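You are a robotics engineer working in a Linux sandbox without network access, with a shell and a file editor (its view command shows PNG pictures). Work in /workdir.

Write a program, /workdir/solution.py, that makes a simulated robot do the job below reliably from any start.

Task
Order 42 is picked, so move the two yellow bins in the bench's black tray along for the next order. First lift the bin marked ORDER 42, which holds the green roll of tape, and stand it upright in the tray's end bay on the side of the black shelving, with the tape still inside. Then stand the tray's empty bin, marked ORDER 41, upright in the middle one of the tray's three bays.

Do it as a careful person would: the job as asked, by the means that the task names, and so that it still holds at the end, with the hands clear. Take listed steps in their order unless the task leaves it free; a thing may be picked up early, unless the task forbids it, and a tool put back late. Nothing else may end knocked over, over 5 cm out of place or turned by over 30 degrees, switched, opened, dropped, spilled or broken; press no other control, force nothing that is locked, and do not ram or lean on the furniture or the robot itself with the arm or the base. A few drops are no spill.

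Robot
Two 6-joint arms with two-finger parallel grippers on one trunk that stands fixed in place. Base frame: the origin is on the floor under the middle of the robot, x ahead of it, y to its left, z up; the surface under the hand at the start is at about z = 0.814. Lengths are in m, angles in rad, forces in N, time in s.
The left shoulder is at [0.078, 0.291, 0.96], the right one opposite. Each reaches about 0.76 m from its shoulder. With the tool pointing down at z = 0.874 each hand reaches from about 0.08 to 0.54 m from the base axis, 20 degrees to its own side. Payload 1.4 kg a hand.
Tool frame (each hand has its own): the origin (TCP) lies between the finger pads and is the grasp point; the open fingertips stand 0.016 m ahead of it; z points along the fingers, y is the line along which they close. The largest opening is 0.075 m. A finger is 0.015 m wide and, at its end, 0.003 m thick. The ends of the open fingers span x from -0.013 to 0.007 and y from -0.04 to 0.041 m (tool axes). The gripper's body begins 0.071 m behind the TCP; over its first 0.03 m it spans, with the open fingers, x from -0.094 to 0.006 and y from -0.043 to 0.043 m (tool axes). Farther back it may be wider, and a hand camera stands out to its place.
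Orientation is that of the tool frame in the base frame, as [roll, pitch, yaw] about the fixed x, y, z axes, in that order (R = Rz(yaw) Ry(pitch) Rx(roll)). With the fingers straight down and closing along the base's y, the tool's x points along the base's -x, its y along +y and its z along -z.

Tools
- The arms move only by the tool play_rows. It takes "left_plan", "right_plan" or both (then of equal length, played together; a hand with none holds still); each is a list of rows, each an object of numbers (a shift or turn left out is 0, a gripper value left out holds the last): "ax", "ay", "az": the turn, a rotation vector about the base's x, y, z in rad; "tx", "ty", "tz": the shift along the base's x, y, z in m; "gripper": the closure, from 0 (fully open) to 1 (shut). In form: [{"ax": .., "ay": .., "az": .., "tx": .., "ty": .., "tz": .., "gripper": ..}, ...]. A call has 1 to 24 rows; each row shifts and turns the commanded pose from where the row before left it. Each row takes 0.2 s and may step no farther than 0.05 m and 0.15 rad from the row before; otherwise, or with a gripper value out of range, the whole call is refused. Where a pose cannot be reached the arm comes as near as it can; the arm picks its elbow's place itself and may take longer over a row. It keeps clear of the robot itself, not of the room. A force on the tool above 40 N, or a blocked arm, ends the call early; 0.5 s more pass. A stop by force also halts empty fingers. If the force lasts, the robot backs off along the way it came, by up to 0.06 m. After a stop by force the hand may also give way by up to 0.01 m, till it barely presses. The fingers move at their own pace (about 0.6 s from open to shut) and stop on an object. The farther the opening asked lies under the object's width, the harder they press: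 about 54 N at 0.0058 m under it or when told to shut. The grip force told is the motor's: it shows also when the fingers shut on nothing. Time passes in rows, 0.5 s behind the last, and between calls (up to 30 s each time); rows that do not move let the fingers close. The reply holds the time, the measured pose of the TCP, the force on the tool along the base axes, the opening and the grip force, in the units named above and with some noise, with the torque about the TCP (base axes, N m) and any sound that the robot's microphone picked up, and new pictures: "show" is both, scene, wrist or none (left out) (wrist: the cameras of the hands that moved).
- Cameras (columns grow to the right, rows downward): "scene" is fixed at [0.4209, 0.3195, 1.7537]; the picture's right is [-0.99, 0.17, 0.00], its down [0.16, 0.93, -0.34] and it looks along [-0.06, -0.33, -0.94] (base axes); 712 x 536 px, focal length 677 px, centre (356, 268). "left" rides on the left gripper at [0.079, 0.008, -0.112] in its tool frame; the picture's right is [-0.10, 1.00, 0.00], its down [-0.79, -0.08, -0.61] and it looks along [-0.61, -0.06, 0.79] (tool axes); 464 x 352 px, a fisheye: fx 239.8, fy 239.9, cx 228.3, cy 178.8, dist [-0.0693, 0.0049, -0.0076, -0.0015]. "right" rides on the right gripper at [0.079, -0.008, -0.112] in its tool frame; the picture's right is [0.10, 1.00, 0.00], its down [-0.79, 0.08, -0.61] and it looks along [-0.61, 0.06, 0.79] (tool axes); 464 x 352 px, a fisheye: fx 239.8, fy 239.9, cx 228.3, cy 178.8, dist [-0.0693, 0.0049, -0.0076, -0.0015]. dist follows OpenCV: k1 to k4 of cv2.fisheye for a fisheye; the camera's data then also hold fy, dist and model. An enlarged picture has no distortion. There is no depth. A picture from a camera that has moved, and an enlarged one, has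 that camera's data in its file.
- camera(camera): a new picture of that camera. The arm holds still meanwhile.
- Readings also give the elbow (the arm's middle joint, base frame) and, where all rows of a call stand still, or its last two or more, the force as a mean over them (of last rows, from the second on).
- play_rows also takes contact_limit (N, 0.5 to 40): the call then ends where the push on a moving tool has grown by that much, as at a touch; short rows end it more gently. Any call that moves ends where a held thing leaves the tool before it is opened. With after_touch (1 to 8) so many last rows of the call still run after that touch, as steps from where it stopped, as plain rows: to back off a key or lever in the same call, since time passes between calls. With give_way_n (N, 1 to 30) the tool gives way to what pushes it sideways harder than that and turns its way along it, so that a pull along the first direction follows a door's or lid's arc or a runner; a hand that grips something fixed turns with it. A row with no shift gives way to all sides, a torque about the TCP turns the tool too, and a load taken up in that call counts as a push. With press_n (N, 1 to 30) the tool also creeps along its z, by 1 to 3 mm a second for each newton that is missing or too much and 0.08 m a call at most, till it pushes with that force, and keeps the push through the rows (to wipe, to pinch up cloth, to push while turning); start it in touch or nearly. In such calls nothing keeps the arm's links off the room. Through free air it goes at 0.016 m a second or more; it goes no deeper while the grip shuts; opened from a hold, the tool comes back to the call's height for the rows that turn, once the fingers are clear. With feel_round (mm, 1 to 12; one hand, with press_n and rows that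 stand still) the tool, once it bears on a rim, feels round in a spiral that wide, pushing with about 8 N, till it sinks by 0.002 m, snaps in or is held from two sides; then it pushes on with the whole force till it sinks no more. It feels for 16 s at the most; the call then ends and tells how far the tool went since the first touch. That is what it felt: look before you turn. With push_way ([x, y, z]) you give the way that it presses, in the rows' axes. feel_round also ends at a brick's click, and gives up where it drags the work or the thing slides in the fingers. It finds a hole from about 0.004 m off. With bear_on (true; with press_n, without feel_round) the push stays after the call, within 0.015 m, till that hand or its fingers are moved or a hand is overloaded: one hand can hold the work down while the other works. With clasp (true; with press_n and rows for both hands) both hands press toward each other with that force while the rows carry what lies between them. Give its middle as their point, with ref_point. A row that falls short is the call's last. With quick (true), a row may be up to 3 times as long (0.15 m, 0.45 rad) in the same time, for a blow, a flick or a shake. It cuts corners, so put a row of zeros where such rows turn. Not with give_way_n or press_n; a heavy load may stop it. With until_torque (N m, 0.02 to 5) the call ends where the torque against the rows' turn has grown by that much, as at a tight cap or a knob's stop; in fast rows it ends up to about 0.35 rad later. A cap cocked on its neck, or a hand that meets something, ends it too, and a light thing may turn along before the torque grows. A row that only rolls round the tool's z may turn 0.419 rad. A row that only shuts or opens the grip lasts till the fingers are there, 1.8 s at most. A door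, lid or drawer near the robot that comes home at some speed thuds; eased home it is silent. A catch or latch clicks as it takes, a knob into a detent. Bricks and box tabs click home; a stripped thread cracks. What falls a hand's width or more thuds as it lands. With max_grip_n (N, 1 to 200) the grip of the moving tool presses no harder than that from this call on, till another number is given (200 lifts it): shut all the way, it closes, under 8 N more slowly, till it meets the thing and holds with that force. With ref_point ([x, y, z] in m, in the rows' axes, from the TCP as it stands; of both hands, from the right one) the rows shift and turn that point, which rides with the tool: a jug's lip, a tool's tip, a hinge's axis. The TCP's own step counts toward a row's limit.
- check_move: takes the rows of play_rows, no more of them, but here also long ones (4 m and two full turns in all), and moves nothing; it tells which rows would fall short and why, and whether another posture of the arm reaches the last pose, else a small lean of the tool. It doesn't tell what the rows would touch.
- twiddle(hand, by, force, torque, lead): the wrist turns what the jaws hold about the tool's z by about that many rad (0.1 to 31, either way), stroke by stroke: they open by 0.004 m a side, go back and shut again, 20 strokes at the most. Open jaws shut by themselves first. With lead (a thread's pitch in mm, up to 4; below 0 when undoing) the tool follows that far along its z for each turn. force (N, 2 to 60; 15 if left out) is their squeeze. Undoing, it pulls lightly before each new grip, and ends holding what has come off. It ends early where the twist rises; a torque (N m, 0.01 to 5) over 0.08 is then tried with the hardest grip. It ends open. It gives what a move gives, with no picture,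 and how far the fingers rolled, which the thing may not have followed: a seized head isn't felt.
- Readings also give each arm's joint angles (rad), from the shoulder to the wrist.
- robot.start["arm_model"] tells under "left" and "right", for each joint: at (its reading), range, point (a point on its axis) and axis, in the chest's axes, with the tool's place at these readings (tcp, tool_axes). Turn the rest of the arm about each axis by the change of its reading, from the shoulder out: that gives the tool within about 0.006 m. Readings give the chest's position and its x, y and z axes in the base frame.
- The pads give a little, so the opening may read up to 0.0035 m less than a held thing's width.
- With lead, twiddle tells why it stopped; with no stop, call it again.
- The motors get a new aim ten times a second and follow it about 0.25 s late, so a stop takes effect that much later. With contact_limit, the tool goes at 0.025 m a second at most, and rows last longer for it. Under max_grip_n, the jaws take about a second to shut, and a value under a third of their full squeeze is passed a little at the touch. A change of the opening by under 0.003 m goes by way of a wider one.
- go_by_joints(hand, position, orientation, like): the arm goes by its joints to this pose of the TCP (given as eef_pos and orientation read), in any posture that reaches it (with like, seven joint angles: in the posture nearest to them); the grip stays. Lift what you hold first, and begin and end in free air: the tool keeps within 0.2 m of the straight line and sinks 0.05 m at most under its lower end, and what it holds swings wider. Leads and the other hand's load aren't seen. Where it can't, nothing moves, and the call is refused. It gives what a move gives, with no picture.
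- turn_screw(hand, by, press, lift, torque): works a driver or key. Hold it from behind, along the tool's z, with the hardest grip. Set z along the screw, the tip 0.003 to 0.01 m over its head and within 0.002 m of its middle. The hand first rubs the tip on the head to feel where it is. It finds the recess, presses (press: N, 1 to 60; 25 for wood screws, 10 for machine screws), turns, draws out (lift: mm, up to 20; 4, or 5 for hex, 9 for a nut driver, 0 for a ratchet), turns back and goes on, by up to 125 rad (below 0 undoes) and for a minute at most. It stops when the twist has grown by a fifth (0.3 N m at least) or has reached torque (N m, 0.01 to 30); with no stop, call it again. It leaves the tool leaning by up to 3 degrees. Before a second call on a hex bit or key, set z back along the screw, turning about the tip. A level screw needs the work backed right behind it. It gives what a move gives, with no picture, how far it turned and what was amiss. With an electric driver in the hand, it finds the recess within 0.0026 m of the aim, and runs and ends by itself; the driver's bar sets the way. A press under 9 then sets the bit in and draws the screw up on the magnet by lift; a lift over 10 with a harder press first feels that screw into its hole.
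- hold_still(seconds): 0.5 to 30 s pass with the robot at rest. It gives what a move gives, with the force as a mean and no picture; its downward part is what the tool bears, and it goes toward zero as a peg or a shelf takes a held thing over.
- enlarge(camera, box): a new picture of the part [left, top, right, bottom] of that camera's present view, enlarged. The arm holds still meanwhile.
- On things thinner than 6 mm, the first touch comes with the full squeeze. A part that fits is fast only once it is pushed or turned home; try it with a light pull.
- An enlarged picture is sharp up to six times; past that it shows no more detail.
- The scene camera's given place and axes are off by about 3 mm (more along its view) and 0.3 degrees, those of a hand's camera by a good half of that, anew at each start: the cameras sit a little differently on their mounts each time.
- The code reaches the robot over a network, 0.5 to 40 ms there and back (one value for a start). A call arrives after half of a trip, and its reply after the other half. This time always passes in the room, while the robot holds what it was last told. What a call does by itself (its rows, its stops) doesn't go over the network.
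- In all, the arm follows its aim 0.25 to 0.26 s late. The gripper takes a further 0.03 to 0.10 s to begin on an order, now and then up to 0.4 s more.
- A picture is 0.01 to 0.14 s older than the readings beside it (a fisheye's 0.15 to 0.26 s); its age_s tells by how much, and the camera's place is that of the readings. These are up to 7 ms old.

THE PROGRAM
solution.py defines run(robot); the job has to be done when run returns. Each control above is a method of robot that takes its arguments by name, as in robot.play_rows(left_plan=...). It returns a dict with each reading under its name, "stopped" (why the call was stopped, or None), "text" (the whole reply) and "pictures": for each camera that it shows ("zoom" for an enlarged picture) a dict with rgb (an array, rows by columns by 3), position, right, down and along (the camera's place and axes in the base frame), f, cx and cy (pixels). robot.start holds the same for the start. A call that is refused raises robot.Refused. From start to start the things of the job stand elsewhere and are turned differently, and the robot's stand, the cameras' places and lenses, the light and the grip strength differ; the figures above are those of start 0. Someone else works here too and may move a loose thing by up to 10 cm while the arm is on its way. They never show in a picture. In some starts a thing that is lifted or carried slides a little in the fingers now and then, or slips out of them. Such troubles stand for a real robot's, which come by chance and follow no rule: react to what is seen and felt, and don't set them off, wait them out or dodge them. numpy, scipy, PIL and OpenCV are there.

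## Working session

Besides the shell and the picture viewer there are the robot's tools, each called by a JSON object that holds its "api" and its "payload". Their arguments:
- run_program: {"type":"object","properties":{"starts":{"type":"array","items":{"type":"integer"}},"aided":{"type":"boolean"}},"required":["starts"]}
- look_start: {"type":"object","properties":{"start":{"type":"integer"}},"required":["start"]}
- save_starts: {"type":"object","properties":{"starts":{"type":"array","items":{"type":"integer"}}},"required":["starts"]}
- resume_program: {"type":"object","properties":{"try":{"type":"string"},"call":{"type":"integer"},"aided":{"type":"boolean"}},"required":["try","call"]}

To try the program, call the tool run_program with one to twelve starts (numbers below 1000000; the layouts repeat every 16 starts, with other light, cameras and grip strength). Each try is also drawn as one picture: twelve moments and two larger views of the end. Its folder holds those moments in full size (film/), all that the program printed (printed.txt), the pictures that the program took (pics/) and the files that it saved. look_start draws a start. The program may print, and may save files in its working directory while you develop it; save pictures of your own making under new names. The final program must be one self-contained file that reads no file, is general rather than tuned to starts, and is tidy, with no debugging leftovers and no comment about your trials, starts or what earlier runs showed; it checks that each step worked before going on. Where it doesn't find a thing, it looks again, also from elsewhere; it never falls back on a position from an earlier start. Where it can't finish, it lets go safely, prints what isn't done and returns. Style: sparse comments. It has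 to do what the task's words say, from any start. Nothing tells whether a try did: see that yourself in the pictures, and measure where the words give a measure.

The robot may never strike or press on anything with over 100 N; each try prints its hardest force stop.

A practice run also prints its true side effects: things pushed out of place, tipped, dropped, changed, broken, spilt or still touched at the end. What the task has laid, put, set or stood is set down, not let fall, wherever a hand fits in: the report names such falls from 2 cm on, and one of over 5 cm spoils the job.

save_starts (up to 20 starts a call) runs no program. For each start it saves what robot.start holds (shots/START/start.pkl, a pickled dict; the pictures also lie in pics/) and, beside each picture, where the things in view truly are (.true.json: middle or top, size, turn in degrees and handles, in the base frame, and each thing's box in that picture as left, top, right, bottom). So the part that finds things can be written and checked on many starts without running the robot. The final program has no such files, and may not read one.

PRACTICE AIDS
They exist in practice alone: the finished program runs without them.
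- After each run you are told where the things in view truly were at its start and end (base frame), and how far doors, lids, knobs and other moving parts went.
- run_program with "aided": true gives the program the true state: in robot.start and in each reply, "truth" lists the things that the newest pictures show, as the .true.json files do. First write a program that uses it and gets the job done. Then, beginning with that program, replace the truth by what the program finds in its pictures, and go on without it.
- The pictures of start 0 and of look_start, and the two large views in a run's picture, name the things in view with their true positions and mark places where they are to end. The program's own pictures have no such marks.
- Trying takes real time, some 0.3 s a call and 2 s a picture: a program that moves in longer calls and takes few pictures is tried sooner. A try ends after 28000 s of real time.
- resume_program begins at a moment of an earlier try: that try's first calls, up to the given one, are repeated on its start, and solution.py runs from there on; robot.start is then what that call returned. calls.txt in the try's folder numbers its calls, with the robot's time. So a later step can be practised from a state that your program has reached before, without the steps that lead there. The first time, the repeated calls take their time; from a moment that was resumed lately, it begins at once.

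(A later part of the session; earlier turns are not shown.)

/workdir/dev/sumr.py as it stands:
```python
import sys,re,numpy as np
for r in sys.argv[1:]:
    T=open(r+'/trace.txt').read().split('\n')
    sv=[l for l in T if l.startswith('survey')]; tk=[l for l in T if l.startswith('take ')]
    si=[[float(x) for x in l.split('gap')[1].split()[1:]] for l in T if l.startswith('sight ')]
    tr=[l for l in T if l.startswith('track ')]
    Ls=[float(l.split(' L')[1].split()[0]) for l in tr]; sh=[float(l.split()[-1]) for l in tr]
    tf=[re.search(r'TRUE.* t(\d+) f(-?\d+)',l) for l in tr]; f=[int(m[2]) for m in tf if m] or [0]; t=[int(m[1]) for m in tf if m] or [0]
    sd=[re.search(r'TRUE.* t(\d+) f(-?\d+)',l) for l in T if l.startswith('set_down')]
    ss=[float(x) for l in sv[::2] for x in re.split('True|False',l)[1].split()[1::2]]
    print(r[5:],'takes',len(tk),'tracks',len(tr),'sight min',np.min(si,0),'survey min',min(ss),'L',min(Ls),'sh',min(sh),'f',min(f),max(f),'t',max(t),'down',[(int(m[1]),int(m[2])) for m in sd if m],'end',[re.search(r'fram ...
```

```bash
cd /workdir && cat dev/build.sh && cat dev/task.py
```

```text
cd /workdir; cat dev/vision.py dev/arm.py dev/task.py > dev/clean.py
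if [ "$1" = clean ]; then cp dev/clean.py solution.py; else cat dev/clean.py dev/harness.py $1 > solution.py; fi
python3 -m py_compile solution.py


class Arm:
    def __init__(self, cell, hand):
        self.cell, self.hand = cell, hand
        self.side = 1 if hand == "left" else -1
        self.kinematics = Kinematics(cell.reading, hand)
        self.aim = self.read()
        self.error = np.zeros(6)

    def read(self):
        return tool_pose(self.cell.reading, self.hand)

    def gap(self):
        return self.cell.reading[f"{self.hand}_finger_gap"]

    def pose(self):
        """Where the tool truly is: its reading, mended by what the cameras showed."""
        return shifted(self.read(), self.error)

    def lag(self):
        return difference(self.read(), self.aim)

    def rows(self, step, pace):
        count = int(np.clip(np.ceil(max(np.linalg.norm(step[:3]) / pace,
                                        np.linalg.norm(step[3:]) / (4 * pace))), 2, 20))
        shares = np.r_[0.5, np.ones(count - 1), 0.5] / count
        return [dict(zip(("tx", "ty", "tz", "ax", "ay", "az"), map(float, share * step))) for share in shares]

    def step(self, step, pace, **options):
        """Moves the commanded pose by a shift and a turn; tells whether that went through."""
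        lag = self.lag()
        whole = self.cell.play({self.hand: self.rows(step, pace)}, **options)
        self.aim = shifted(self.aim, step) if whole else shifted(self.read(), lag)
        return whole

    def go(self, target, pace, **options):
        return self.step(difference(self.pose(), target), pace, **options)

    def settle(self, target):
        """Makes up for the give of the joints, but does not push on against what blocks the hand."""
        for _ in range(3):
            miss = difference(self.pose(), target)
            there = np.linalg.norm(miss[:3]) < 0.003 and np.linalg.norm(miss[3:]) < 0.02
            strain = self.lag() + miss
            blocked = strain[2] < -0.02 or np.linalg.norm(strain[:2]) > 0.045
            if there or blocked or not self.step(0.8 * miss, SLOW):
                break

    def grip(self, closure):
        self.cell.play({self.hand: [{"gripper": closure}]})


class Cell:
    """The robot, its last readings and its cameras."""

    def __init__(self, robot):
        self.robot, self.reading = robot, robot.start
        self.scene = View(robot.start["pictures"]["scene"])
        self.arms = {hand: Arm(self, hand) for hand in ("left", "right")}

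    def play(self, plans, **options):
        plans = {f"{hand}_plan": rows + [{"tz": 0.0}] for hand, rows in plans.items()}
        self.reading = self.robot.play_rows(**plans, **options)
        return not self.reading["stopped"] and "out of reach" not in self.reading["text"]

    def hulls(self):
        return [hull for hand, arm in self.arms.items() for hull in arm_hulls(self.reading, hand, arm.kinematics)]

    def look(self):
        return View(self.robot.camera(camera="scene")["pictures"]["scene"], self.hulls())

    def look_closely(self, pose):
        pixels = self.scene.project(place(pose, box((-0.16, 0.16), (-0.1, 0.1), (0, BIN_HEIGHT))))
        size = np.array(self.scene.free.shape[::-1])
        low = np.clip(pixels.min(0), 0, size - 60)
        high = np.clip(pixels.max(0), low + 60, size)
        reply = self.robot.enlarge(camera="scene", box=[int(v) for v in (*low, *high)])
        return View(reply["pictures"]["zoom"], self.hulls())

    def look_from(self, arm):
        picture = self.robot.camera(camera=arm.hand)["pictures"][arm.hand]
        return View(picture, gripper_hulls(self.reading, arm.hand))

    def park(self, back=0.0):
        """Takes the hands out of the scene camera's way."""
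        for arm in self.arms.values():
            rest = frame((0.22 - back, arm.side * (0.28 + back / 2), FLOOR + 0.226)) @ hand_turn(np.radians(25))
            for _ in range(2):
                if np.linalg.norm(difference(arm.read(), rest)[:3]) > 0.015:
                    arm.step(difference(arm.aim, rest), FAST)


# -------------------------------------------------------------------- task

def hand_turn(pitch):
    """Fingers down and closing along y, leaning forward by the pitch."""
    return frame(turn=(0, np.pi - pitch, 0))


def hover_pose(pose, side, pitch):
    """The tool's pose over the rear part of a bin's side wall, from where its camera looks into the bin."""
    tool = pose @ frame((-0.075, side * BIN_WALL, BIN_HEIGHT + 0.05)) @ hand_turn(pitch)
    return raised(tool, max(0.0, place(pose, BIN_FOOT)[:, 2].max() - FLOOR))


class Bench:
    """The tray and the two bins, as last seen."""

    def __init__(self, cell):
        self.cell = cell
        self.tray = None
        self.end_side = None
        self.bins = {}
        self.tape_seen = False

    def bay(self, name):
        return self.tray @ frame((0, self.end_side * BAY_PITCH * (name == FULL), 0))

    def stands_in_bay(self, name, slack):
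        pose = self.bins[name]
        foot = place(np.linalg.inv(self.bay(name)) @ pose, BIN_FOOT)
        return (tilt_of(pose) < np.radians(3.5) and foot[:, 2].max() < 0.01
                and np.all(np.abs(foot[:, :2]) < BAY_HALF + slack))

    def survey(self):
        """Finds the tray, the bins and the tape: from above with the hands drawn back, then with the hands."""
        self.bins, self.tape_seen = {}, False
        for back, by_hand in ((0.0, False), (0.05, False), (0.0, True), (0.05, True)):
            self.cell.park(back)
            view = self.cell.look()
            if self.tray is None:
                tray, share = find_tray(view)
                if share < 0.5:
                    continue
                self.tray = tray
            rough = find_bins(view, self.tray)
            sightings = [self.examine(rough[k], rough[1 - k], by_hand) for k in (0, 1)]
            poses, shares, greens = zip(*sightings)
            if min(shares) > SURE:
                self.name_bins(poses, greens)
            if self.tape_seen:
                break
        if not self.bins:
            raise Setback("the tray, the bins or the tape could not be made out")

    def examine(self, rough, other, by_hand):
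        """A bin's pose, the share of its outline that was found, and the green in it."""
        hand_pose, hand_share, green = rough, 0.0, 0.0
        if by_hand:
            arm = self.cell.arms["left" if rough[1, 3] > other[1, 3] else "right"]
            arm.go(hover_pose(raised(rough, 0.005), arm.side, np.radians(28)), FAST)
            view = self.cell.look_from(arm)
            seen, hand_share = best_fit(view, (rough, arm.read()[:3, 3], spreads(0.015, 0.008, 3, 3)), [other], 24)
            hand_pose, green = raised(levelled(seen), -clearance(self.tray, levelled(seen))), tape_area(view, seen)
            self.cell.park()
        view = self.cell.look_closely(rough)
        pose, share = resting_pose(view, self.tray, rough, other)
        if share < SURE < hand_share:
            return hand_pose, hand_share, green
        return pose, share, max(green, tape_area(view, pose))

    def name_bins(self, poses, greens):
        across = np.array([place(np.linalg.inv(self.tray), pose[:3, 3])[1] for pose in poses])
        if self.end_side is None:
            if max(greens) < TAPE_SEEN:
                return
            # The end bay by the shelving is the one across the tape's bin from the empty bin.
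            full = np.argmax(greens)
            self.end_side = 1 if across[full] > across[1 - full] else -1
        full = np.argmax(self.end_side * across)
        self.bins = {FULL: poses[full], EMPTY: poses[1 - full]}
        self.tape_seen = greens[full] > TAPE_SEEN


class Transfer:
    """One go at carrying a bin to its bay, by the wall that faces away from the other bin."""

    def __init__(self, bench, name):
        self.name, self.cell, self.tray = name, bench.cell, bench.tray
        self.arm = self.cell.arms["left" if (bench.end_side > 0) == (name == FULL) else "right"]
        self.start, self.goal = bench.bins[name], bench.bay(name)
        self.other = bench.bins[EMPTY if name == FULL else FULL]
        x, y, _ = place(np.linalg.inv(self.tray), self.start[:3, 3])
        self.lift_off = self.tray @ frame((x / 2, y, 0))
        self.held = None
        self.likeness = None
        self.error_at_grasp = None

    def run(self):
        first, last = raised(self.lift_off, CARRY), raised(self.goal, CARRY)
        way = difference(first, last)
        legs = int(np.ceil(np.linalg.norm(way[:3]) / LEG))
        try:
            self.take()
            for leg in range(legs):
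                self.bring(shifted(first, way * leg / legs), 0.012)
            self.bring(last, 0.004)
        finally:
            if self.held is not None and self.grips_wall():
                self.set_down()
            self.let_go()

    def grips_wall(self):
        return WALL_GAP[0] < self.arm.gap() < WALL_GAP[1]

    def bin_pose(self):
        return self.arm.pose() @ self.held

    def choose_grasp(self):
        """The tool's pose on the wall, as near its middle and as upright as the reach allows, and its pitch."""
        stops = (raised(self.start, 0.01), raised(self.lift_off, CARRY + 0.015), raised(self.goal, CARRY + 0.015))
        options = [(back / 0.01 + (pitch - 22) / 3, back, np.radians(pitch))
                   for back in np.arange(0, 0.071, 0.01) for pitch in (22, 26, 30)]
        for _, back, pitch in sorted(options):
            grasp = frame((-0.01 - back, self.arm.side * BIN_WALL, BIN_HEIGHT - GRIP_DEPTH)) @ hand_turn(pitch)
            if all(self.arm.kinematics.reaches(shifted(stop @ grasp, -self.arm.error)) for stop in stops):
                break
        return grasp, pitch

    def sight(self, spread):
        """Checks that the bin still stands where it stood, and learns where the hand truly is beside it."""
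        tool, to_read = self.arm.read(), self.arm.read() @ np.linalg.inv(self.arm.pose())
        prior = (to_read @ self.start, tool[:3, 3], spread)
        seen, hand_share = best_fit(self.cell.look_from(self.arm), prior, [to_read @ self.other], 20)
        error = difference(tool, self.start @ np.linalg.inv(seen) @ tool)
        if hand_share < SURE or np.linalg.norm(error[:3]) > 0.025 or np.linalg.norm(error[3:]) > 0.17:
            raise Setback(f"{self.name} is not where the hand expected it")
        prior = (self.start, self.start[:3, 3], spreads(0.015, 5e-4, 0.1, 2))
        seen, share = best_fit(self.cell.look_closely(self.start), prior, [self.other], 24)
        moved = np.linalg.norm(seen[:2, 3] - self.start[:2, 3]) > 0.006
        if (moved and share > SURE) or max(share, hand_share) < 0.8:
            raise Setback(f"{self.name} is not where it stood")
        self.arm.error = error

    def take(self):
        arm = self.arm
        arm.error = np.zeros(6)
        arm.go(hover_pose(self.start, arm.side, self.choose_grasp()[1]), FAST)
        self.sight(spreads(0.008, 0.008, 3, 3))
        grasp = self.choose_grasp()[0]
        arm.go(self.start @ frame((-0.02, 0, 0.05)) @ grasp, SLOW)
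        if not arm.go(self.start @ grasp, SLOW, contact_limit=18):
            raise Setback(f"the hand did not get down to the wall of {self.name}")
        self.sight(spreads(0.005, 0.003, 1.2, 1.2))
        arm.settle(self.start @ grasp)
        arm.grip(1.0)
        if not self.grips_wall():
            raise Setback(f"the fingers did not close on the wall of {self.name}")
        self.held = np.linalg.inv(arm.pose()) @ self.start
        self.likeness = Likeness(self.cell.look_from(arm), arm.read() @ self.held)
        self.error_at_grasp = arm.error

    def track(self):
        """Looks how the bin sits in the fingers, and from above where it is."""
        if not self.grips_wall():
            raise Setback(f"{self.name} slipped out of the fingers")
        tool = self.arm.read()
        spread = np.array([0.003, 0.002, 0.01, *np.radians([2, 5, 1])])
        seen, agreement = self.likeness.find(self.cell.look_from(self.arm), (tool @ self.held, tool[:3, 3], spread))
        if agreement < 0.4:
            raise Setback(f"{self.name} cannot be made out in the fingers")
        self.held = np.linalg.inv(tool) @ seen
        hand = shifted(tool, self.error_at_grasp)
        prior = (hand @ self.held, hand[:3, 3], spreads(0.006, 0.003, 1.2, 1.2))
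        seen, share = best_fit(self.cell.look_closely(prior[0]), prior, [self.other], 14)
        if share > 0.7:
            self.arm.error = (self.arm.error + difference(tool, seen @ np.linalg.inv(self.held))) / 2
        if BIN_HEIGHT - np.linalg.inv(self.held)[2, 3] < LEAST_DEPTH:
            raise Setback(f"{self.name} has slid to the fingertips")

    def bring(self, target, across):
        """Brings the bin level to a pose over the tray, to within a sideways distance."""
        for _ in range(4):
            tool = target @ np.linalg.inv(self.held)
            if self.arm.go(tool, SLOW):
                self.arm.settle(tool)
            self.track()
            miss = place(np.linalg.inv(target) @ self.bin_pose(), BIN_FOOT) - BIN_FOOT
            if np.all(np.abs(miss) < (0.015, across, 0.007)):
                return
        if miss[:, 2].min() < DIVIDER_TOP + 0.003 - CARRY or np.any(np.abs(miss[:, :2]) > (0.03, across + 0.008)):
            raise Setback(f"{self.name} could not be held clear over the tray")

    def set_down(self):
        """Lowers the bin till the tray bears it and the arm no longer hangs below its command."""
        arm = self.arm
        for _ in range(5):
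            height = clearance(self.tray, self.bin_pose())
            if height > 0.003 and arm.lag()[2] > -0.005:
                arm.step(np.array([0, 0, -height, 0, 0, 0]), GENTLE)
            # The joints spring back as the tray takes over the weight.
            if not arm.step(-arm.lag() * (0, 0, 1, 1, 1, 0) - (0, 0, 0.003, 0, 0, 0), GENTLE):
                break
            if arm.lag()[2] < (0.001 if clearance(self.tray, self.bin_pose()) < 0.003 else -0.002):
                break

    def let_go(self):
        arm = self.arm
        arm.grip(0.4)
        height = self.start[2, 3] + BIN_HEIGHT + 0.06 - arm.pose()[2, 3]
        if height > 0.015:
            arm.step(np.array([-0.5 * height, 0, height, 0, 0, 0]) - arm.lag(), 1.5 * SLOW)
        arm.grip(0.0)


def unfinished(bench, tries):
    """The bins that are not in their bays yet; one that stands askew there is set right once."""
    return [name for name in (FULL, EMPTY) if not bench.stands_in_bay(name, -0.003 if tries[name] < 2 else 0.004)]


def run(robot):
    bench = Bench(Cell(robot))
    tries, left = {FULL: 0, EMPTY: 0}, [FULL, EMPTY]
    try:
        while True:
            bench.survey()
            left = unfinished(bench, tries)
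            if not left or tries[left[0]] == MOST_TRIES:
                break
            tries[left[0]] += 1
            try:
                Transfer(bench, left[0]).run()
            except Setback as setback:
                print(f"Looking again: {setback}.")
    except (Setback, robot.Refused) as trouble:
        print(f"Giving up: {trouble}.")
    for name in left:
        print(f"Not done: {name} is not seen to stand in its new bay.")
    if not bench.tape_seen:
        print(f"Not done: the tape is not seen in {FULL}.")
    elif not left:
        print(f"Done: {FULL} stands in the end bay with its tape, and {EMPTY} in the middle bay.")
```

```bash
cd /workdir && cat dev/arm.py
```

```text
# ------------------------------------------------------------------- robot

class Kinematics:
    def __init__(self, start, hand):
        model = start["arm_model"][hand]
        self.ranges = np.array(model["range"], float)
        self.used = np.flatnonzero(self.ranges[:, 1] > self.ranges[:, 0])
        self.ranges = self.ranges[self.used]
        chest = frame(start["chest position"])
        chest[:3, :3] = np.array(start["chest axes"]).T
        self.home = np.array(model["at"])[self.used]
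        self.points = place(chest, np.array(model["point"])[self.used])
        self.axes = unit(np.array(model["axis"])[self.used] @ chest[:3, :3].T)
        tool = frame(model["tcp"])
        tool[:3, :3] = Rotation.from_matrix(np.array(model["tool_axes"]).T).as_matrix()
        self.tool = chest @ tool

    def forward(self, angles):
        """The tool's pose and the places of the joints."""
        turns = Rotation.from_rotvec(self.axes * (angles - self.home)[:, None]).as_matrix()
        motion, joints = np.eye(4), []
        for point, turn in zip(self.points, turns):
            joints.append(place(motion, point))
            step = np.eye(4)
            step[:3, :3], step[:3, 3] = turn, point - turn @ point
            motion = motion @ step
        return motion @ self.tool, np.array(joints)

    def reaches(self, pose, margin=0.06):
        def miss(angles):
            tool = self.forward(angles)[0]
            return np.r_[tool[:3, 3] - pose[:3, 3], 0.2 * turn_between(pose, tool)]

        low, high = self.ranges[:, 0] + margin, self.ranges[:, 1] - margin
        fit = least_squares(miss, np.clip(self.home, low + 0.1, high - 0.1), bounds=(low, high), max_nfev=40)
        return np.linalg.norm(fit.fun) < 0.001


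def tool_pose(reading, hand):
    pose = frame(reading[f"{hand}_eef_pos"])
    pose[:3, :3] = Rotation.from_euler("xyz", reading[f"{hand}_orientation"]).as_matrix()
    return pose


def box(x, y, z):
    return np.array([(a, b, c) for a in x for b in y for c in z], float)


def gripper_hulls(reading, hand):
    """Point sets whose hulls cover the two fingers and the gripper's body."""
    half = reading[f"{hand}_finger_gap"] / 2
    hulls = [box((-0.095, 0.006), (-0.075, 0.075), (-0.073, -0.1))]
    for side in (-1, 1):
        hulls.append(np.vstack([box((-0.006, 0.006), side * (half + np.array([-0.002, 0.006])), [0.018]),
                                box((-0.075, 0.004), side * (half + np.array([-0.002, 0.034])), [-0.06, -0.075])]))
    return [place(tool_pose(reading, hand), hull) for hull in hulls]


def arm_hulls(reading, hand, kinematics):
    """Point sets whose hulls cover the arm, its gripper and its camera, with some room to spare."""
    ball = unit(box((-1, 0, 1), (-1, 0, 1), (-1, 0, 1)))
    tool = tool_pose(reading, hand)
    joints = kinematics.forward(np.array(reading[f"{hand}_joint angles"])[kinematics.used])[1]
    rods = [(joints[1], joints[2], 0.05), (joints[2], joints[3], 0.06), (joints[3], joints[4], 0.05),
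            (joints[4], joints[5], 0.05), (joints[5], place(tool, (-0.044, 0, -0.1)), 0.045),
            (place(tool, (-0.044, 0, -0.115)), place(tool, (0.085, 0, -0.115)), 0.022)]
    hulls = [np.vstack([a + radius * ball, b + radius * ball]) for a, b, radius in rods]
    return hulls + [(hull[:, None] + 0.006 * ball).reshape(-1, 3) for hull in gripper_hulls(reading, hand)]
```

```bash
cd /workdir && cat dev/vision.py
```

```text
"""Move two parts bins one bay along their tray, each carried by a side wall."""
import cv2
import numpy as np
from scipy.optimize import least_squares
from scipy.spatial.transform import Rotation

FULL, EMPTY = "ORDER 42", "ORDER 41"
FLOOR = 0.814
CARRY = 0.032
LEG = 0.047
GRIP_DEPTH = 0.025
LEAST_DEPTH = 0.008
WALL_GAP = (0.006, 0.022)
TAPE_SEEN = 1e-4
SURE = 0.6  # share of an outline
MOST_TRIES = 7
FAST, SLOW, GENTLE = 0.03, 0.012, 0.006  # metres a row

# Tray, from its middle: x runs along a bay, y across the three bays.
BAY_PITCH = 0.1685
BAY_HALF = np.array([0.163, 0.079])
DIVIDER_TOP = 0.014
RAIL_TOP = 0.018
RAIL_WIDTH = 0.045
TRAY_X = (-0.181, 0.168)
TRAY_Y = (-0.2515, 0.2515)

# Bin, from the middle of its underside: x toward its low front, z up.
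BIN_HEIGHT = 0.127
BIN_WALL = 0.0655
BIN_FOOT = np.array([[x, y, 0.0] for x in (-0.119, 0.094) for y in (-0.0657, 0.0657)])
BIN_UNDERSIDE = np.array([[x, y, 0.0] for x in np.linspace(-0.113, 0.088, 5) for y in np.linspace(-0.06, 0.06, 31)])
# Convex outlines in (x, z), each with the spans of y that it fills, in mm.
BIN_PARTS = [
    ([(-119, 0), (94, 0), (94, 4), (-119, 4)], [(-65.7, 65.7)]),
    ([(-118.5, 0), (-116, 0), (-116, 122), (-118.5, 122)], [(-62, 62)]),
    ([(-134.5, 117), (-120, 117), (-120, 127), (-134.5, 127)], [(-71.2, 71.2)]),
    ([(-118.5, 2), (94, 2), (125, 24), (133, 68), (117, 123), (-118.5, 123)], [(-62.3, -60.3), (60.3, 62.3)]),
    ([(-120, 117), (118, 117), (118, 120), (-120, 120)], [(-71.2, -62.3), (62.3, 71.2)]),
    ([(-120, 117), (118, 117), (119, 127), (-120, 127)], [(-71.2, -68.5), (68.5, 71.2)]),
    ([(94, 2), (125, 24), (123, 25), (92.7, 4)], [(-62, 62)]),
    ([(125, 24), (134.5, 68), (129, 68), (123, 25)], [(-65.7, 65.7)]),
    ([(134.5, 68), (119.5, 120), (116, 120), (131, 68)], [(-67.5, -62.3), (62.3, 67.5)]),
]
BIN_CREASES = [
    ((92.7, -55, 4), (92.7, 55, 4)), ((-116, -55, 4), (-116, 55, 4)),
    ((-105, -60.3, 4), (90, -60.3, 4)), ((-105, 60.3, 4), (90, 60.3, 4)),
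    ((-110, -60.3, 123), (110, -60.3, 123)), ((-110, 60.3, 123), (110, 60.3, 123)),
    ((-120, -55, 127), (-120, 55, 127)),
]
# How a bin may have slid in the fingers: down and about their closing line, in spreads.
SLIDES = [(sink, pitch) for sink in range(4) for pitch in range(-3, 4) if sink + abs(pitch) <= 4]
# The least contrast of each kind of edge, and how much it counts in a fit.
EDGE_KINDS = {"outline": (0.12, 1.0), "crease": (0.03, 0.5), "rail": (0.3, 1.0)}


class Setback(Exception):
    """A step did not work; the bins have to be looked at anew."""


# ---------------------------------------------------------------- geometry

def frame(position=(0, 0, 0), turn=(0, 0, 0)):
    pose = np.eye(4)
    pose[:3, :3] = Rotation.from_rotvec(turn).as_matrix()
    pose[:3, 3] = position
    return pose


def place(pose, points):
    return np.asarray(points, float) @ pose[:3, :3].T + pose[:3, 3]


def turn_between(start, end):
    return Rotation.from_matrix(end[:3, :3] @ start[:3, :3].T).as_rotvec()


def nudged(pose, step, pivot):
    """The pose turned by step[3:] about the pivot and shifted by step[:3]."""
    return frame(pivot + step[:3], step[3:]) @ frame(-pivot) @ pose


def shifted(pose, step):
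    return nudged(pose, step, pose[:3, 3])


def difference(start, end):
    return np.r_[end[:3, 3] - start[:3, 3], turn_between(start, end)]


def tilt_of(pose):
    return np.arccos(np.clip(pose[2, 2], -1, 1))


def raised(pose, height):
    return frame((0, 0, height)) @ pose


def levelled(pose):
    return frame(pose[:3, 3], (0, 0, np.arctan2(pose[1, 0], pose[0, 0])))


def clearance(tray, pose):
    """How high a bin's underside is over the tray's floor, dividers and rails."""
    points = place(np.linalg.inv(tray) @ pose, BIN_UNDERSIDE)
    x, y = np.abs(points[:, :2]).T
    on_rail = (x > BAY_HALF[0]) | (y > BAY_PITCH + BAY_HALF[1])
    on_divider = (y > BAY_HALF[1]) & (y < BAY_PITCH - BAY_HALF[1])
    return (points[:, 2] - np.select([on_rail, on_divider], [RAIL_TOP, DIVIDER_TOP])).min()


def unit(vectors):
    return vectors / np.maximum(np.linalg.norm(vectors, axis=-1, keepdims=True), 1e-12)


def along_lines(lines, spacing):
    """Evenly spread points on line segments, and the lines' directions there."""
    points, ways = [], []
    for a, b in np.asarray(lines, float):
        count = int(np.linalg.norm(b - a) / spacing + 0.5)
        for share in (np.arange(count) + 0.5) / max(count, 1):
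            points.append(a + share * (b - a))
            ways.append(unit(b - a))
    return np.array(points), np.array(ways)


class BinShape:
    def __init__(self):
        self.solids, edges = [], []
        for outline, spans in BIN_PARTS:
            for low, high in spans:
                near = np.array([(x, low, z) for x, z in outline]) / 1000
                far = np.array([(x, high, z) for x, z in outline]) / 1000
                sides = unit(np.cross([0, 1, 0], np.roll(near, -1, 0) - near))
                self.solids.append((np.vstack([sides, [0, -1, 0], [0, 1, 0]]),
                                    np.r_[(sides * near).sum(1), -near[0, 1], far[0, 1]]))
                edges += [*zip(near, far), *zip(near, np.roll(near, -1, 0)), *zip(far, np.roll(far, -1, 0))]
        self.edges = along_lines(edges, 0.007)
        self.creases = along_lines(np.array(BIN_CREASES) / 1000, 0.007)

    def first_hit(self, poses, eye, points):
        """Where rays from the eye first meet a bin, with 1 standing for the given points."""
        first = np.full(len(points), np.inf)
        for pose in poses:
            origin = (eye - pose[:3, 3]) @ pose[:3, :3]
            rays = (points - eye) @ pose[:3, :3]
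            for normals, offsets in self.solids:
                rate = normals @ rays.T + 1e-15
                at = (offsets - normals @ origin)[:, None] / rate
                enter = np.where(rate < 0, at, 0).max(0)
                leave = np.where(rate > 0, at, np.inf).min(0)
                first = np.where(enter < leave, np.minimum(first, enter), first)
        return first


BIN = BinShape()


# ------------------------------------------------------------------ vision

class View:
    """One picture, its camera and the part of it that the robot hides."""

    def __init__(self, picture, robot_hulls=()):
        self.eye = np.array(picture["position"], float)
        self.axes = np.array([picture["right"], picture["down"], picture["along"]], float)
        self.focal = np.array([picture["f"], picture.get("fy", picture["f"])], float)
        self.centre = np.array([picture["cx"], picture["cy"]], float) - 0.5
        self.dist = picture.get("dist")
        self.slack = max(2.5, 0.0025 * self.focal[0])
        rgb = cv2.GaussianBlur(np.asarray(picture["rgb"], np.float32), (0, 0), 0.6)
        red, green, blue = rgb[..., 0], rgb[..., 1], rgb[..., 2]
        chroma = np.minimum(red, green) - blue
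        self.green = (green > 1.25 * red + 6) & (green > 1.05 * blue + 6)
        self.yellow = np.clip((chroma / (rgb.max(2) + 40) - 0.12) / 0.25, 0, 1) * ~self.green
        self.chroma = np.maximum(chroma, 0) / max(np.percentile(chroma, 95), 60)
        self.light = np.log(rgb.mean(2) + 20)
        self.paint = np.log((red + green) / 2 * self.yellow + 40).astype(np.float32)
        self.free = np.ones(red.shape, np.float32)
        if self.dist is not None:
            rows, columns = np.indices(red.shape)
            self.free[np.hypot(columns - self.centre[0], rows - self.centre[1]) > 0.95 * self.focal[0]] = 0
        for hull in robot_hulls:
            cv2.fillConvexPoly(self.free, cv2.convexHull(np.rint(self.project(hull)).astype(np.int32)), 0)

    def project(self, points):
        local = (np.asarray(points) - self.eye) @ self.axes.T
        if self.dist is None:
            return self.centre + self.focal * local[..., :2] / np.maximum(local[..., 2:], 0.02)
        angle = np.minimum(np.arctan2(np.linalg.norm(local[..., :2], axis=-1), local[..., 2]), 1.35)
        return self.centre + self.focal * unit(local[..., :2]) * self.fisheye_radius(angle)[..., None]

    def fisheye_radius(self, angle):
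        return angle * np.polyval([*self.dist[::-1], 1], angle ** 2)

    def fisheye_rays(self, pixels):
        flat, angles = (pixels - self.centre) / self.focal, np.linspace(0, 1.35, 100)
        angle = np.interp(np.linalg.norm(flat, axis=1), self.fisheye_radius(angles), angles)
        return np.c_[unit(flat) * np.sin(angle)[:, None], np.cos(angle)] @ self.axes

    def reliefs(self):
        """The light and shade on yellow things, coarse and fine, with their contrast evened out."""
        def smooth(image, blur):
            return cv2.GaussianBlur(image, (0, 0), blur)

        for blur in (3, 1.5):
            fine, coarse = (smooth(self.paint * self.free, b) / np.maximum(smooth(self.free, b), 1e-3)
                            for b in (blur, 2.5 * blur))
            yield (fine - coarse) / np.sqrt(smooth((fine - coarse) ** 2, 4 * blur) + 0.02 ** 2)

    @staticmethod
    def read(image, pixels):
        pixels = np.asarray(pixels, np.float32)
        grid = pixels if pixels.ndim == 3 else pixels[None]
        values = cv2.remap(image.astype(np.float32), grid[..., 0], grid[..., 1], cv2.INTER_LINEAR)
        return values.reshape(pixels.shape[:-1])

    def from_above(self, image, origin, half, cell):
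        """The image as a map of the xy plane of a frame, indexed by x and y."""
        x, y = (np.arange(-round(h / cell), round(h / cell) + 1) * cell for h in half)
        grid = np.stack(np.meshgrid(x, y, [0.0], indexing="ij"), -1)[:, :, 0]
        return self.read(image, self.project(place(origin, grid))), grid

    def steps_across(self, kind, points, across, reach):
        """Pixel normals at the points, and the place and height of the best edge of that kind along each."""
        pixels = self.project(points)
        normals = unit(self.project(points + 1e-4 * across) - pixels)
        offsets = np.arange(-reach - 4, reach + 4.1, 0.5)
        lines = pixels[:, None] + offsets[None, :, None] * normals[:, None]
        kernel = np.array([[0.1, 0.15, 0.25, 0.3, 0.2, 0, -0.2, -0.3, -0.25, -0.15, -0.1]], np.float32)
        drop = cv2.filter2D(self.read(self.chroma if kind == "outline" else self.light, lines), -1, kernel)
        if kind == "crease":
            drop = np.abs(drop)
        peak = (drop >= np.roll(drop, 1, 1)) & (drop >= np.roll(drop, -1, 1)) & (np.abs(offsets) <= reach)
        peak &= cv2.erode(self.read(self.free, lines), np.ones((1, 9))) > 0.9
        if kind == "outline":
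            yellow = self.read(self.yellow, lines)
            peak &= np.roll(yellow, 4, 1) - np.roll(yellow, -7, 1) > 0.25
        best = (drop * peak * (1 - 0.5 * np.abs(offsets) / reach)).argmax(1)
        rows = np.arange(len(best))
        return normals, lines[rows, best], (drop * peak)[rows, best]


def seen_edges(view, pose, others, samples):
    """Those of the bin's samples that the camera sees, each with a step of one pixel across its edge."""
    points, ways = place(pose, samples[0]), samples[1] @ pose[:3, :3].T
    keep = view.read(view.free, view.project(points)) > 0.9
    points, ways = points[keep], ways[keep]
    distance = np.linalg.norm(points - view.eye, axis=1)
    keep = BIN.first_hit([pose, *others], view.eye, points) > 1 - 0.002 / distance
    across = unit(np.cross(ways, points - view.eye)) * (distance / view.focal[0])[:, None]
    return points[keep], across[keep]


def bin_outline(view, pose, others):
    """Points where the bin borders on its background, each with the way out."""
    points, across = seen_edges(view, pose, others, BIN.edges)
    points, across = np.vstack([points, points]), np.vstack([across, -across])
    for pixels, on_bin in ((0.2, False), (-0.2, True), (3, False), (-2, True)):
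        keep = np.isfinite(BIN.first_hit([pose, *others], view.eye, points + pixels * across)) == on_bin
        points, across = points[keep], across[keep]
    return points, unit(across)


def adjust(view, pose, prior, matches, scale):
    """Robust Gauss-Newton steps that draw matched points of a body to their pixels."""
    prior_pose, pivot, spread = prior
    points, normals, targets, trust = (np.concatenate(part) for part in zip(*matches))
    noise = np.maximum(0.0025 * view.focal[0] / np.linalg.norm(points - view.eye, axis=1), 3.0)
    local = place(np.linalg.inv(pose), points)
    anchor = place(np.linalg.inv(prior_pose), pivot)

    def misses(candidate):
        return ((view.project(place(candidate, local)) - targets) * normals).sum(1)

    for _ in range(4):
        centre = place(pose, anchor)
        miss = misses(pose)
        slope = np.stack([(misses(nudged(pose, 1e-5 * e, centre)) - miss) / 1e-5 for e in np.eye(6)], 1)
        weighted = slope.T * trust / noise ** 2 / (1 + (miss / scale) ** 2) ** 2
        drift = np.r_[centre - pivot, turn_between(prior_pose, pose)]
        step = np.linalg.solve(weighted @ slope + np.diag(spread ** -2.0),
                               -weighted @ miss - drift / spread ** 2)
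        pose = nudged(pose, step, centre)
    return pose


def match(view, kind, points, across, reach):
    """Pairs points with edges of the picture; also gives the share that lies on its edge already."""
    least, trust = EDGE_KINDS[kind]
    normals, targets, height = view.steps_across(kind, points, across, reach)
    near = np.linalg.norm(targets - view.project(points), axis=1) < view.slack
    return (points, normals, targets, trust * (height > least)), np.mean(near & (height > least))


def fit_bin(view, pose, prior, others, reach):
    """The nearest fitting pose of a bin, with the shares of its outline and its creases that were found."""
    outline_share = crease_share = 0.0
    spans = np.maximum(reach * np.array([1, 1, 0.7, 0.5, 0.35, 0.25, 0, 0]), round(view.slack + 1.5))
    for step, span in enumerate(spans):
        points, across = bin_outline(view, pose, others)
        if len(points) < 15:
            return pose, 0.0, 0.0
        pairs, outline_share = match(view, "outline", points, across, span)
        matches = [pairs]
        points, across = seen_edges(view, pose, others, BIN.creases)
        if step > 0 and len(points):
            pairs, crease_share = match(view, "crease", points, unit(across), span)
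            matches.append(pairs)
        pose = adjust(view, pose, prior, matches, max(0.6 * span, 2.5))
    return pose, outline_share, crease_share


def best_fit(view, prior, others, reach):
    """The best of the fits that begin at the expected pose and round about it, with its outline's share."""
    guess, pivot, spread = prior
    anchor = place(np.linalg.inv(guess), pivot)
    steps = np.diag(spread)[spread > (0.002, 0.002, 0.002, 0.01, 0.01, 0.01)]
    best = (-np.inf, guess, 0.0)
    for step in np.vstack([np.zeros(6), steps, -steps]):
        pose, outline_share, crease_share = fit_bin(view, nudged(guess, step, pivot), prior, others, reach)
        drift = np.r_[place(pose, anchor) - pivot, turn_between(guess, pose)] / spread
        score = outline_share + 0.4 * crease_share - 0.004 * drift @ drift
        if score > best[0]:
            best = (score, pose, outline_share)
        if score > 1.3:
            break
    return best[1:]


def spreads(shift, lift, tilt, yaw):
    return np.array([shift, shift, lift, *np.radians([tilt, tilt, yaw])])


def tray_edges():
    """The rails' inner edges, each point with the way into the tray."""
    (x0, x1), (y0, y1) = TRAY_X, TRAY_Y
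    corners = np.array([(x0, y0, RAIL_TOP), (x1, y0, RAIL_TOP), (x1, y1, RAIL_TOP), (x0, y1, RAIL_TOP)])
    points, ways = along_lines(list(zip(corners, np.roll(corners, -1, 0))), 0.006)
    return points, np.cross([0, 0, 1], ways)


def find_tray(view):
    """The dark tray within its bright rails: its pose and the share of its edge that was found."""
    cell = 0.004
    x, y = np.meshgrid(np.arange(-60, 61) * cell, np.arange(-78, 79) * cell, indexing="ij")
    outside = np.max([TRAY_X[0] - x, x - TRAY_X[1], TRAY_Y[0] - y, y - TRAY_Y[1]], 0)
    rail, dark = (outside > 0) & (outside < RAIL_WIDTH), (outside < 0) & (outside > -0.06)
    template = (rail / rail.sum() - dark / dark.sum()).astype(np.float32)
    usable = view.free * (cv2.dilate(view.yellow, np.ones((5, 5))) < 0.6)
    contrast = cv2.GaussianBlur((view.light - np.median(view.light)) * usable, (0, 0), 1.0)
    best = (-np.inf, None)
    for yaw in np.radians(np.arange(-30, 31, 2)):
        origin = frame((0.45, 0, FLOOR + RAIL_TOP), (0, 0, yaw))
        top, grid = view.from_above(contrast, origin, (0.32, 0.4), cell)
        score = cv2.filter2D(top, -1, template, borderType=cv2.BORDER_CONSTANT)
        at = np.unravel_index(score.argmax(), score.shape)
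        if score[at] > best[0]:
            best = (score[at], origin @ frame(grid[at] - [0, 0, RAIL_TOP]))
    pose, share = best[1], 0.0
    prior = (pose, pose[:3, 3].copy(), spreads(0.02, 1e-4, 0.01, 3))
    local, inward = tray_edges()
    for reach in (8, 6, 4, 4):
        points, across = place(pose, local), inward @ pose[:3, :3].T
        keep = view.read(usable, view.project(points)) > 0.9
        if keep.sum() < 40:
            return pose, 0.0
        pairs, share = match(view, "rail", points[keep], across[keep], reach)
        pose = adjust(view, pose, prior, [pairs], 0.5 * reach)
    return pose, share


def find_bins(view, tray):
    """The rough poses of two bins in or on the tray."""
    cell = 0.004
    x, y = np.meshgrid(np.arange(-40, 41) * cell, np.arange(-24, 25) * cell, indexing="ij")
    outside = np.max([-0.1345 - x, x - 0.125, np.abs(y) - 0.071], 0)
    template = (1.0 * (outside < 0) - 0.7 * ((outside > 0) & (outside < 0.02))).astype(np.float32)
    origin = tray @ frame((0, 0, BIN_HEIGHT))
    top, grid = view.from_above(view.yellow * view.free, origin, (0.3, 0.4), cell)
    poses = []
    for _ in range(2):
        score = cv2.filter2D(top, -1, template, borderType=cv2.BORDER_CONSTANT)
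        score[(np.abs(grid[..., 0]) > 0.14) | (np.abs(grid[..., 1]) > 0.28)] = -np.inf
        at = grid[np.unravel_index(score.argmax(), score.shape)]
        poses.append(tray @ frame(at))
        top[np.all(np.abs(grid - at)[..., :2] < (0.15, 0.078), -1)] = 0
    for k in (0, 1, 0):
        poses[k] = best_fit(view, (poses[k], poses[k][:3, 3], spreads(0.02, 5e-4, 0.1, 8)), [poses[1 - k]], 20)[0]
    return poses


def resting_pose(view, tray, rough, other):
    """A bin's pose, be it flat on the tray or propped on a divider or rail, and its outline's share."""
    pose = best_fit(view, (rough, place(rough, (0, 0, BIN_HEIGHT)), spreads(0.01, 0.008, 7, 4)), [other], 24)[0]
    level = tilt_of(pose) < np.radians(2.5)
    pose = levelled(pose) if level else pose
    pose = raised(pose, -clearance(tray, pose))
    return best_fit(view, (pose, pose[:3, 3], spreads(0.006, 5e-4, 0.1 if level else 1, 2)), [other], 12)


def tape_area(view, pose):
    """How much green, in square metres, lies low within the bin."""
    top, _ = view.from_above(view.green * view.free, pose @ frame((0, 0, 0.02)), (0.125, 0.06), 0.002)
    return top.sum() * 0.002 ** 2


class Likeness:
    """What a hand's camera shows of a bin whose pose is known, to tell later how it has slid in the fingers."""

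    def __init__(self, view, pose):
        off_tape = cv2.erode(1 - view.green.astype(np.uint8), np.ones((31, 31)))
        usable = (view.free * off_tape)[::2, ::2] > 0
        rays = view.fisheye_rays(2.0 * np.argwhere(usable)[:, ::-1])
        depth = np.full(usable.shape, np.inf, np.float32)
        depth[usable] = BIN.first_hit([pose], view.eye, view.eye + rays)
        # An edge belongs to the nearer of the two surfaces that meet in it.
        depth = cv2.erode(depth, np.ones((3, 3)))[usable]
        reliefs = list(view.reliefs())
        keep = (depth < 1) & (cv2.dilate(np.abs(reliefs[-1]), np.ones((5, 5)))[::2, ::2][usable] > 0.6)
        if keep.sum() < 200:
            raise Setback("the hand's camera does not show the bin")
        self.points = place(np.linalg.inv(pose), view.eye + rays[keep] * depth[keep, None])
        self.values = [relief[::2, ::2][usable][keep] for relief in reliefs]
        # Far parts count for more, lest the gripped rim outweigh them.
        self.weights = depth[keep] / depth[keep].sum()

    def find(self, view, prior):
        """The bin's pose in a later view, and how well the two pictures then agree."""
        guess, pivot, spread = prior
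        levels = [(relief, np.gradient(relief), values) for relief, values in zip(view.reliefs(), self.values)]

        def pixels(step):
            return view.project(place(nudged(guess, step * spread, pivot), self.points))

        best = (0.0, guess)
        for sink, pitch in SLIDES:
            step = np.array([0, 0, -sink, 0, pitch, 0], float)
            at = pixels(step)
            flow = np.stack([(pixels(step + 1e-3 * e) - at) / 1e-3 for e in np.eye(6)], -1)
            for relief, (down, right), values in levels:
                for _ in range(6):
                    miss = view.read(relief, at) - values
                    slope = view.read(right, at) * flow[:, 0].T + view.read(down, at) * flow[:, 1].T
                    weights = self.weights * (view.read(view.free, at) > 0.9)
                    weighted = 100 * slope * weights / np.hypot(1, miss / 0.5)
                    step -= np.linalg.solve(weighted @ slope.T + np.eye(6), weighted @ miss + step)
                    at = pixels(step)
            if weights.sum() > 0.4:
                (a, both), (_, b) = np.cov(view.read(relief, at), values, aweights=weights)
                agreement = both / np.sqrt(a * b + 1e-9) - 0.01 * step @ step
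                if agreement > best[0]:
                    best = (agreement, nudged(guess, step * spread, pivot))
        return best[1], best[0]
```

```bash
cd /workdir && python3 dev/sumr.py runs/019_* 2>&1 | tail -40; cat dev/harness.py; ls runs/019_start2413; cat runs/019_start2413/printed.txt | tail -70
```

```text
019_start2400 takes 2 tracks 10 sight min [0.97 0.85] survey min 0.96 L 0.48 sh 0.82 f 23 33 t 4 down [(0, 0), (1, 0)] end [('5 -3 0 ', '-0.3'), ('7 -4 0 ', '0.3')]
019_start2401 takes 2 tracks 11 sight min [0.96 0.94] survey min 0.96 L 0.76 sh 0.93 f 23 35 t 4 down [(0, 0), (1, 0)] end [('6 0 0 ', '0.0'), ('5 0 -0 ', '-0.0')]
019_start2402 takes 2 tracks 13 sight min [0.91 0.96] survey min 0.92 L 0.68 sh 0.92 f 14 34 t 5 down [(0, 0), (1, 0)] end [('5 -1 0 ', '-0.4'), ('4 -0 0 ', '0.2')]
019_start2403 takes 2 tracks 12 sight min [0.81 0.95] survey min 0.94 L 0.61 sh 0.92 f 20 33 t 4 down [(0, 0), (1, 0)] end [('4 -1 0 ', '0.0'), ('3 -1 0 ', '0.0')]
019_start2405 takes 2 tracks 13 sight min [0.97 0.98] survey min 0.97 L 0.72 sh 0.98 f 16 33 t 4 down [(0, 0), (0, 0)] end [('-1 1 0 ', '-0.0'), ('3 -4 0 ', '0.0')]
019_start2407 takes 3 tracks 15 sight min [0.96 0.92] survey min 0.92 L 0.75 sh 0.95 f 14 34 t 5 down [(0, 0), (9, 0), (0, 0)] end [('-1 -1 0 ', '-0.0'), ('4 -2 -0 ', '0.2')]
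019_start2409 takes 2 tracks 11 sight min [0.94 0.68] survey min 0.71 L 0.74 sh 0.9 f 16 32 t 3 down [(1, -1), (0, 0)] end [('5 -0 0 ', '0.1'), ('6 -2 0 ', '0.5')]
019_start2411 takes 2 tracks 11 sight min [0.78 0.89] survey min 0.89 L 0.74 sh 0.89 f 21 33 t 4 down [(0, 0), (0, 0)] end [('8 3 0 ', '-0.1'), ('5 -1 0 ', '-0.2')]
019_start2412 takes 2 tracks 11 sight min [0.93 0.98] survey min 0.94 L 0.78 sh 0.95 f 21 33 t 4 down [(0, 0), (0, 0)] end [('0 -1 0 ', '-0.1'), ('5 -3 0 ', '-0.1')]
019_start2413 takes 2 tracks 15 sight min [0.97 0.96] survey min 0.91 L 0.64 sh 0.62 f 8 39 t 9 down [(0, 0), (5, -1)] end [('9 1 0 ', '0.1'), ('-7 9 0 ', '-0.6')]
019_start2414 takes 2 tracks 11 sight min [0.97 0.97] survey min 0.81 L 0.71 sh 0.8 f 24 33 t 4 down [(0, 0), (0, 0)] end [('4 -0 0 ', '0.1'), ('6 -1 0 ', '0.5')]
019_start2415 takes 2 tracks 12 sight min [0.96 0.7 ] survey min 0.78 L 0.75 sh 0.83 f 19 31 t 4 down [(0, 0), (0, 0)] end [('4 -3 0 ', '-0.1'), ('4 -4 0 ', '-0.1')]


# ===== practice harness =====
import pickle, time as _time
np.set_printoptions(suppress=True, linewidth=200)
_LOG = []
def _f6(d): return '[' + ' '.join(f'{v*1000:.0f}' for v in d[:3]) + ' | ' + ' '.join(f'{np.degrees(v):.1f}' for v in d[3:]) + ']'
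class _Rec:
    def __init__(s, robot):
        s._r = robot; s.start = robot.start; s.Refused = robot.Refused; s.n = 0; s.truth = []
        _LOG.append(('start', {}, robot.start))
    def __getattr__(s, name):
        def call(**kw):
            r = getattr(s._r, name)(**kw); s.n += 1
            _LOG.append((name, kw, r))
            t = [t for t in r.get('truth') or [] if t['name'] == 'parts bin' and t['centre'][2] < 1.0]
            if t: s.truth = t
            if name == 'play_rows':
                extra = [l for l in r['text'].split('\n') if not l.startswith(('time', 'left_', 'right_', 'chest', 'left joints', 'right joints'))]
                if r['stopped'] or extra: print(f'   !! call {s.n} t={r["time"]}', r['stopped'], extra)
            return r
        return call
def _yaw(p): return np.degrees(np.arctan2(p[1, 0], p[0, 0]))
def _state(cell, p, arm, tag):
    rob = cell.robot; c = place(p, (0, 0, 0.0635)); fh = place(p, BIN_FOOT)[:, 2] - FLOOR
    s = f'{tag:7s}#{rob.n} t={cell.reading["time"]:.0f} est {(c*1000).round().astype(int)} y{_yaw(p):.1f} t{np.degrees(tilt_of(p)):.1f} f{fh.min()*1000:.0f}'
    if rob.truth:
        t = min(rob.truth, key=lambda t: np.linalg.norm(np.array(t['centre']) - c))
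        s += f' TRUE d{((c-t["centre"])*1000).round().astype(int)} y{t["yaw"]+90:.0f} t{t["tilt"]} f{(t["foot_top_z"][0]-FLOOR)*1000:.0f}'
    if arm: s += f' err{_f6(arm.error)} lag{_f6(arm.lag())} gap{arm.gap()*1000:.1f}'
    return s
_shares = []
_bf = best_fit
def best_fit(*a):
    r = _bf(*a); _shares.append(f'{r[1]:.2f}'); return r
_lf = Likeness.find
def _find(*a):
    r = _lf(*a); _shares.append(f'L{r[1]:.2f}'); return r
Likeness.find = _find
def _wrap(meth):
    f = getattr(Transfer, meth)
    def g(tr, *a):
        _shares.clear()
        now = lambda: tr.start if tr.held is None else tr.bin_pose()
        try: r = f(tr, *a)
        except Setback:
            print(_state(tr.cell, now(), tr.arm, meth + '!'), *_shares); raise
        x = ''
        if meth in ('track', 'take'):
            G = np.linalg.inv(tr.held); x = 'grasp' + _f6(np.r_[G[:3, 3], turn_between(hand_turn(0), G)])
        if meth == 'set_down':
            if tr.cell.robot.truth: tr.cell.look_closely(now())
            x = f'F{tr.cell.reading[tr.arm.hand+"_force"]}'
        print(_state(tr.cell, now(), tr.arm, meth), x, *_shares); return r
    setattr(Transfer, meth, g)
for _m in ('sight', 'take', 'track', 'set_down'): _wrap(_m)
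_sv = Bench.survey
def _survey(job):
    _shares.clear(); _sv(job)
    job.cell.robot.truth = [t for l in _LOG[-3:] for t in l[2].get('truth') or [] if t['name'] == 'parts bin' and t['centre'][2] < 1.0]
    for n in (FULL, EMPTY): print(_state(job.cell, job.bins[n], None, 'survey'), 'in bay frame', _f6(difference(job.bay(n), job.bins[n])), job.tape_seen, *_shares[3:])
Bench.survey = _survey
_run = run
def run(robot):
    import io, contextlib
    out = io.StringIO()
    try:
        with contextlib.redirect_stdout(out): _run(_Rec(robot))
    finally:
        pickle.dump(_LOG, open('log.pkl', 'wb')); open('trace.txt', 'w').write(out.getvalue())
        print('\n'.join(l[:170] for l in out.getvalue().split('\n') if not l.startswith(('sight ', 'take ', 'track ', 'set_down', 'survey'))))
calls.txt
film
film.png
log.pkl
pics
printed.txt
solution.py
trace.txt
   !! call 9 t=11.4 None ["right hand out of reach, approached as far as the arm can: row 3 (row 3: the arm can't take that pose from this posture; short by 0.007 m and 0
   !! call 80 t=83.1 None ['left hand out of reach, approached as far as the arm can: row 3 (row 3: joint 4 at its end (1 is at the shoulder); short by 0.011 m and 0.0 ra
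   !! call 83 t=85.3 None ['left hand out of reach, approached as far as the arm can: row 3 (row 3: joint 4 at its end (1 is at the shoulder); short by 0.01 m and 0.0 rad
   !! call 86 t=87.2 None ['left hand out of reach, approached as far as the arm can: row 2 (row 2: joint 4 at its end (1 is at the shoulder); short by 0.007 m and 0.0 ra
   !! call 89 t=89.2 None ['left hand out of reach, approached as far as the arm can: row 2 (row 2: joint 4 at its end (1 is at the shoulder); short by 0.005 m and 0.017 
Done: ORDER 42 stands in the end bay with its tape, and ORDER 41 in the middle bay.
```

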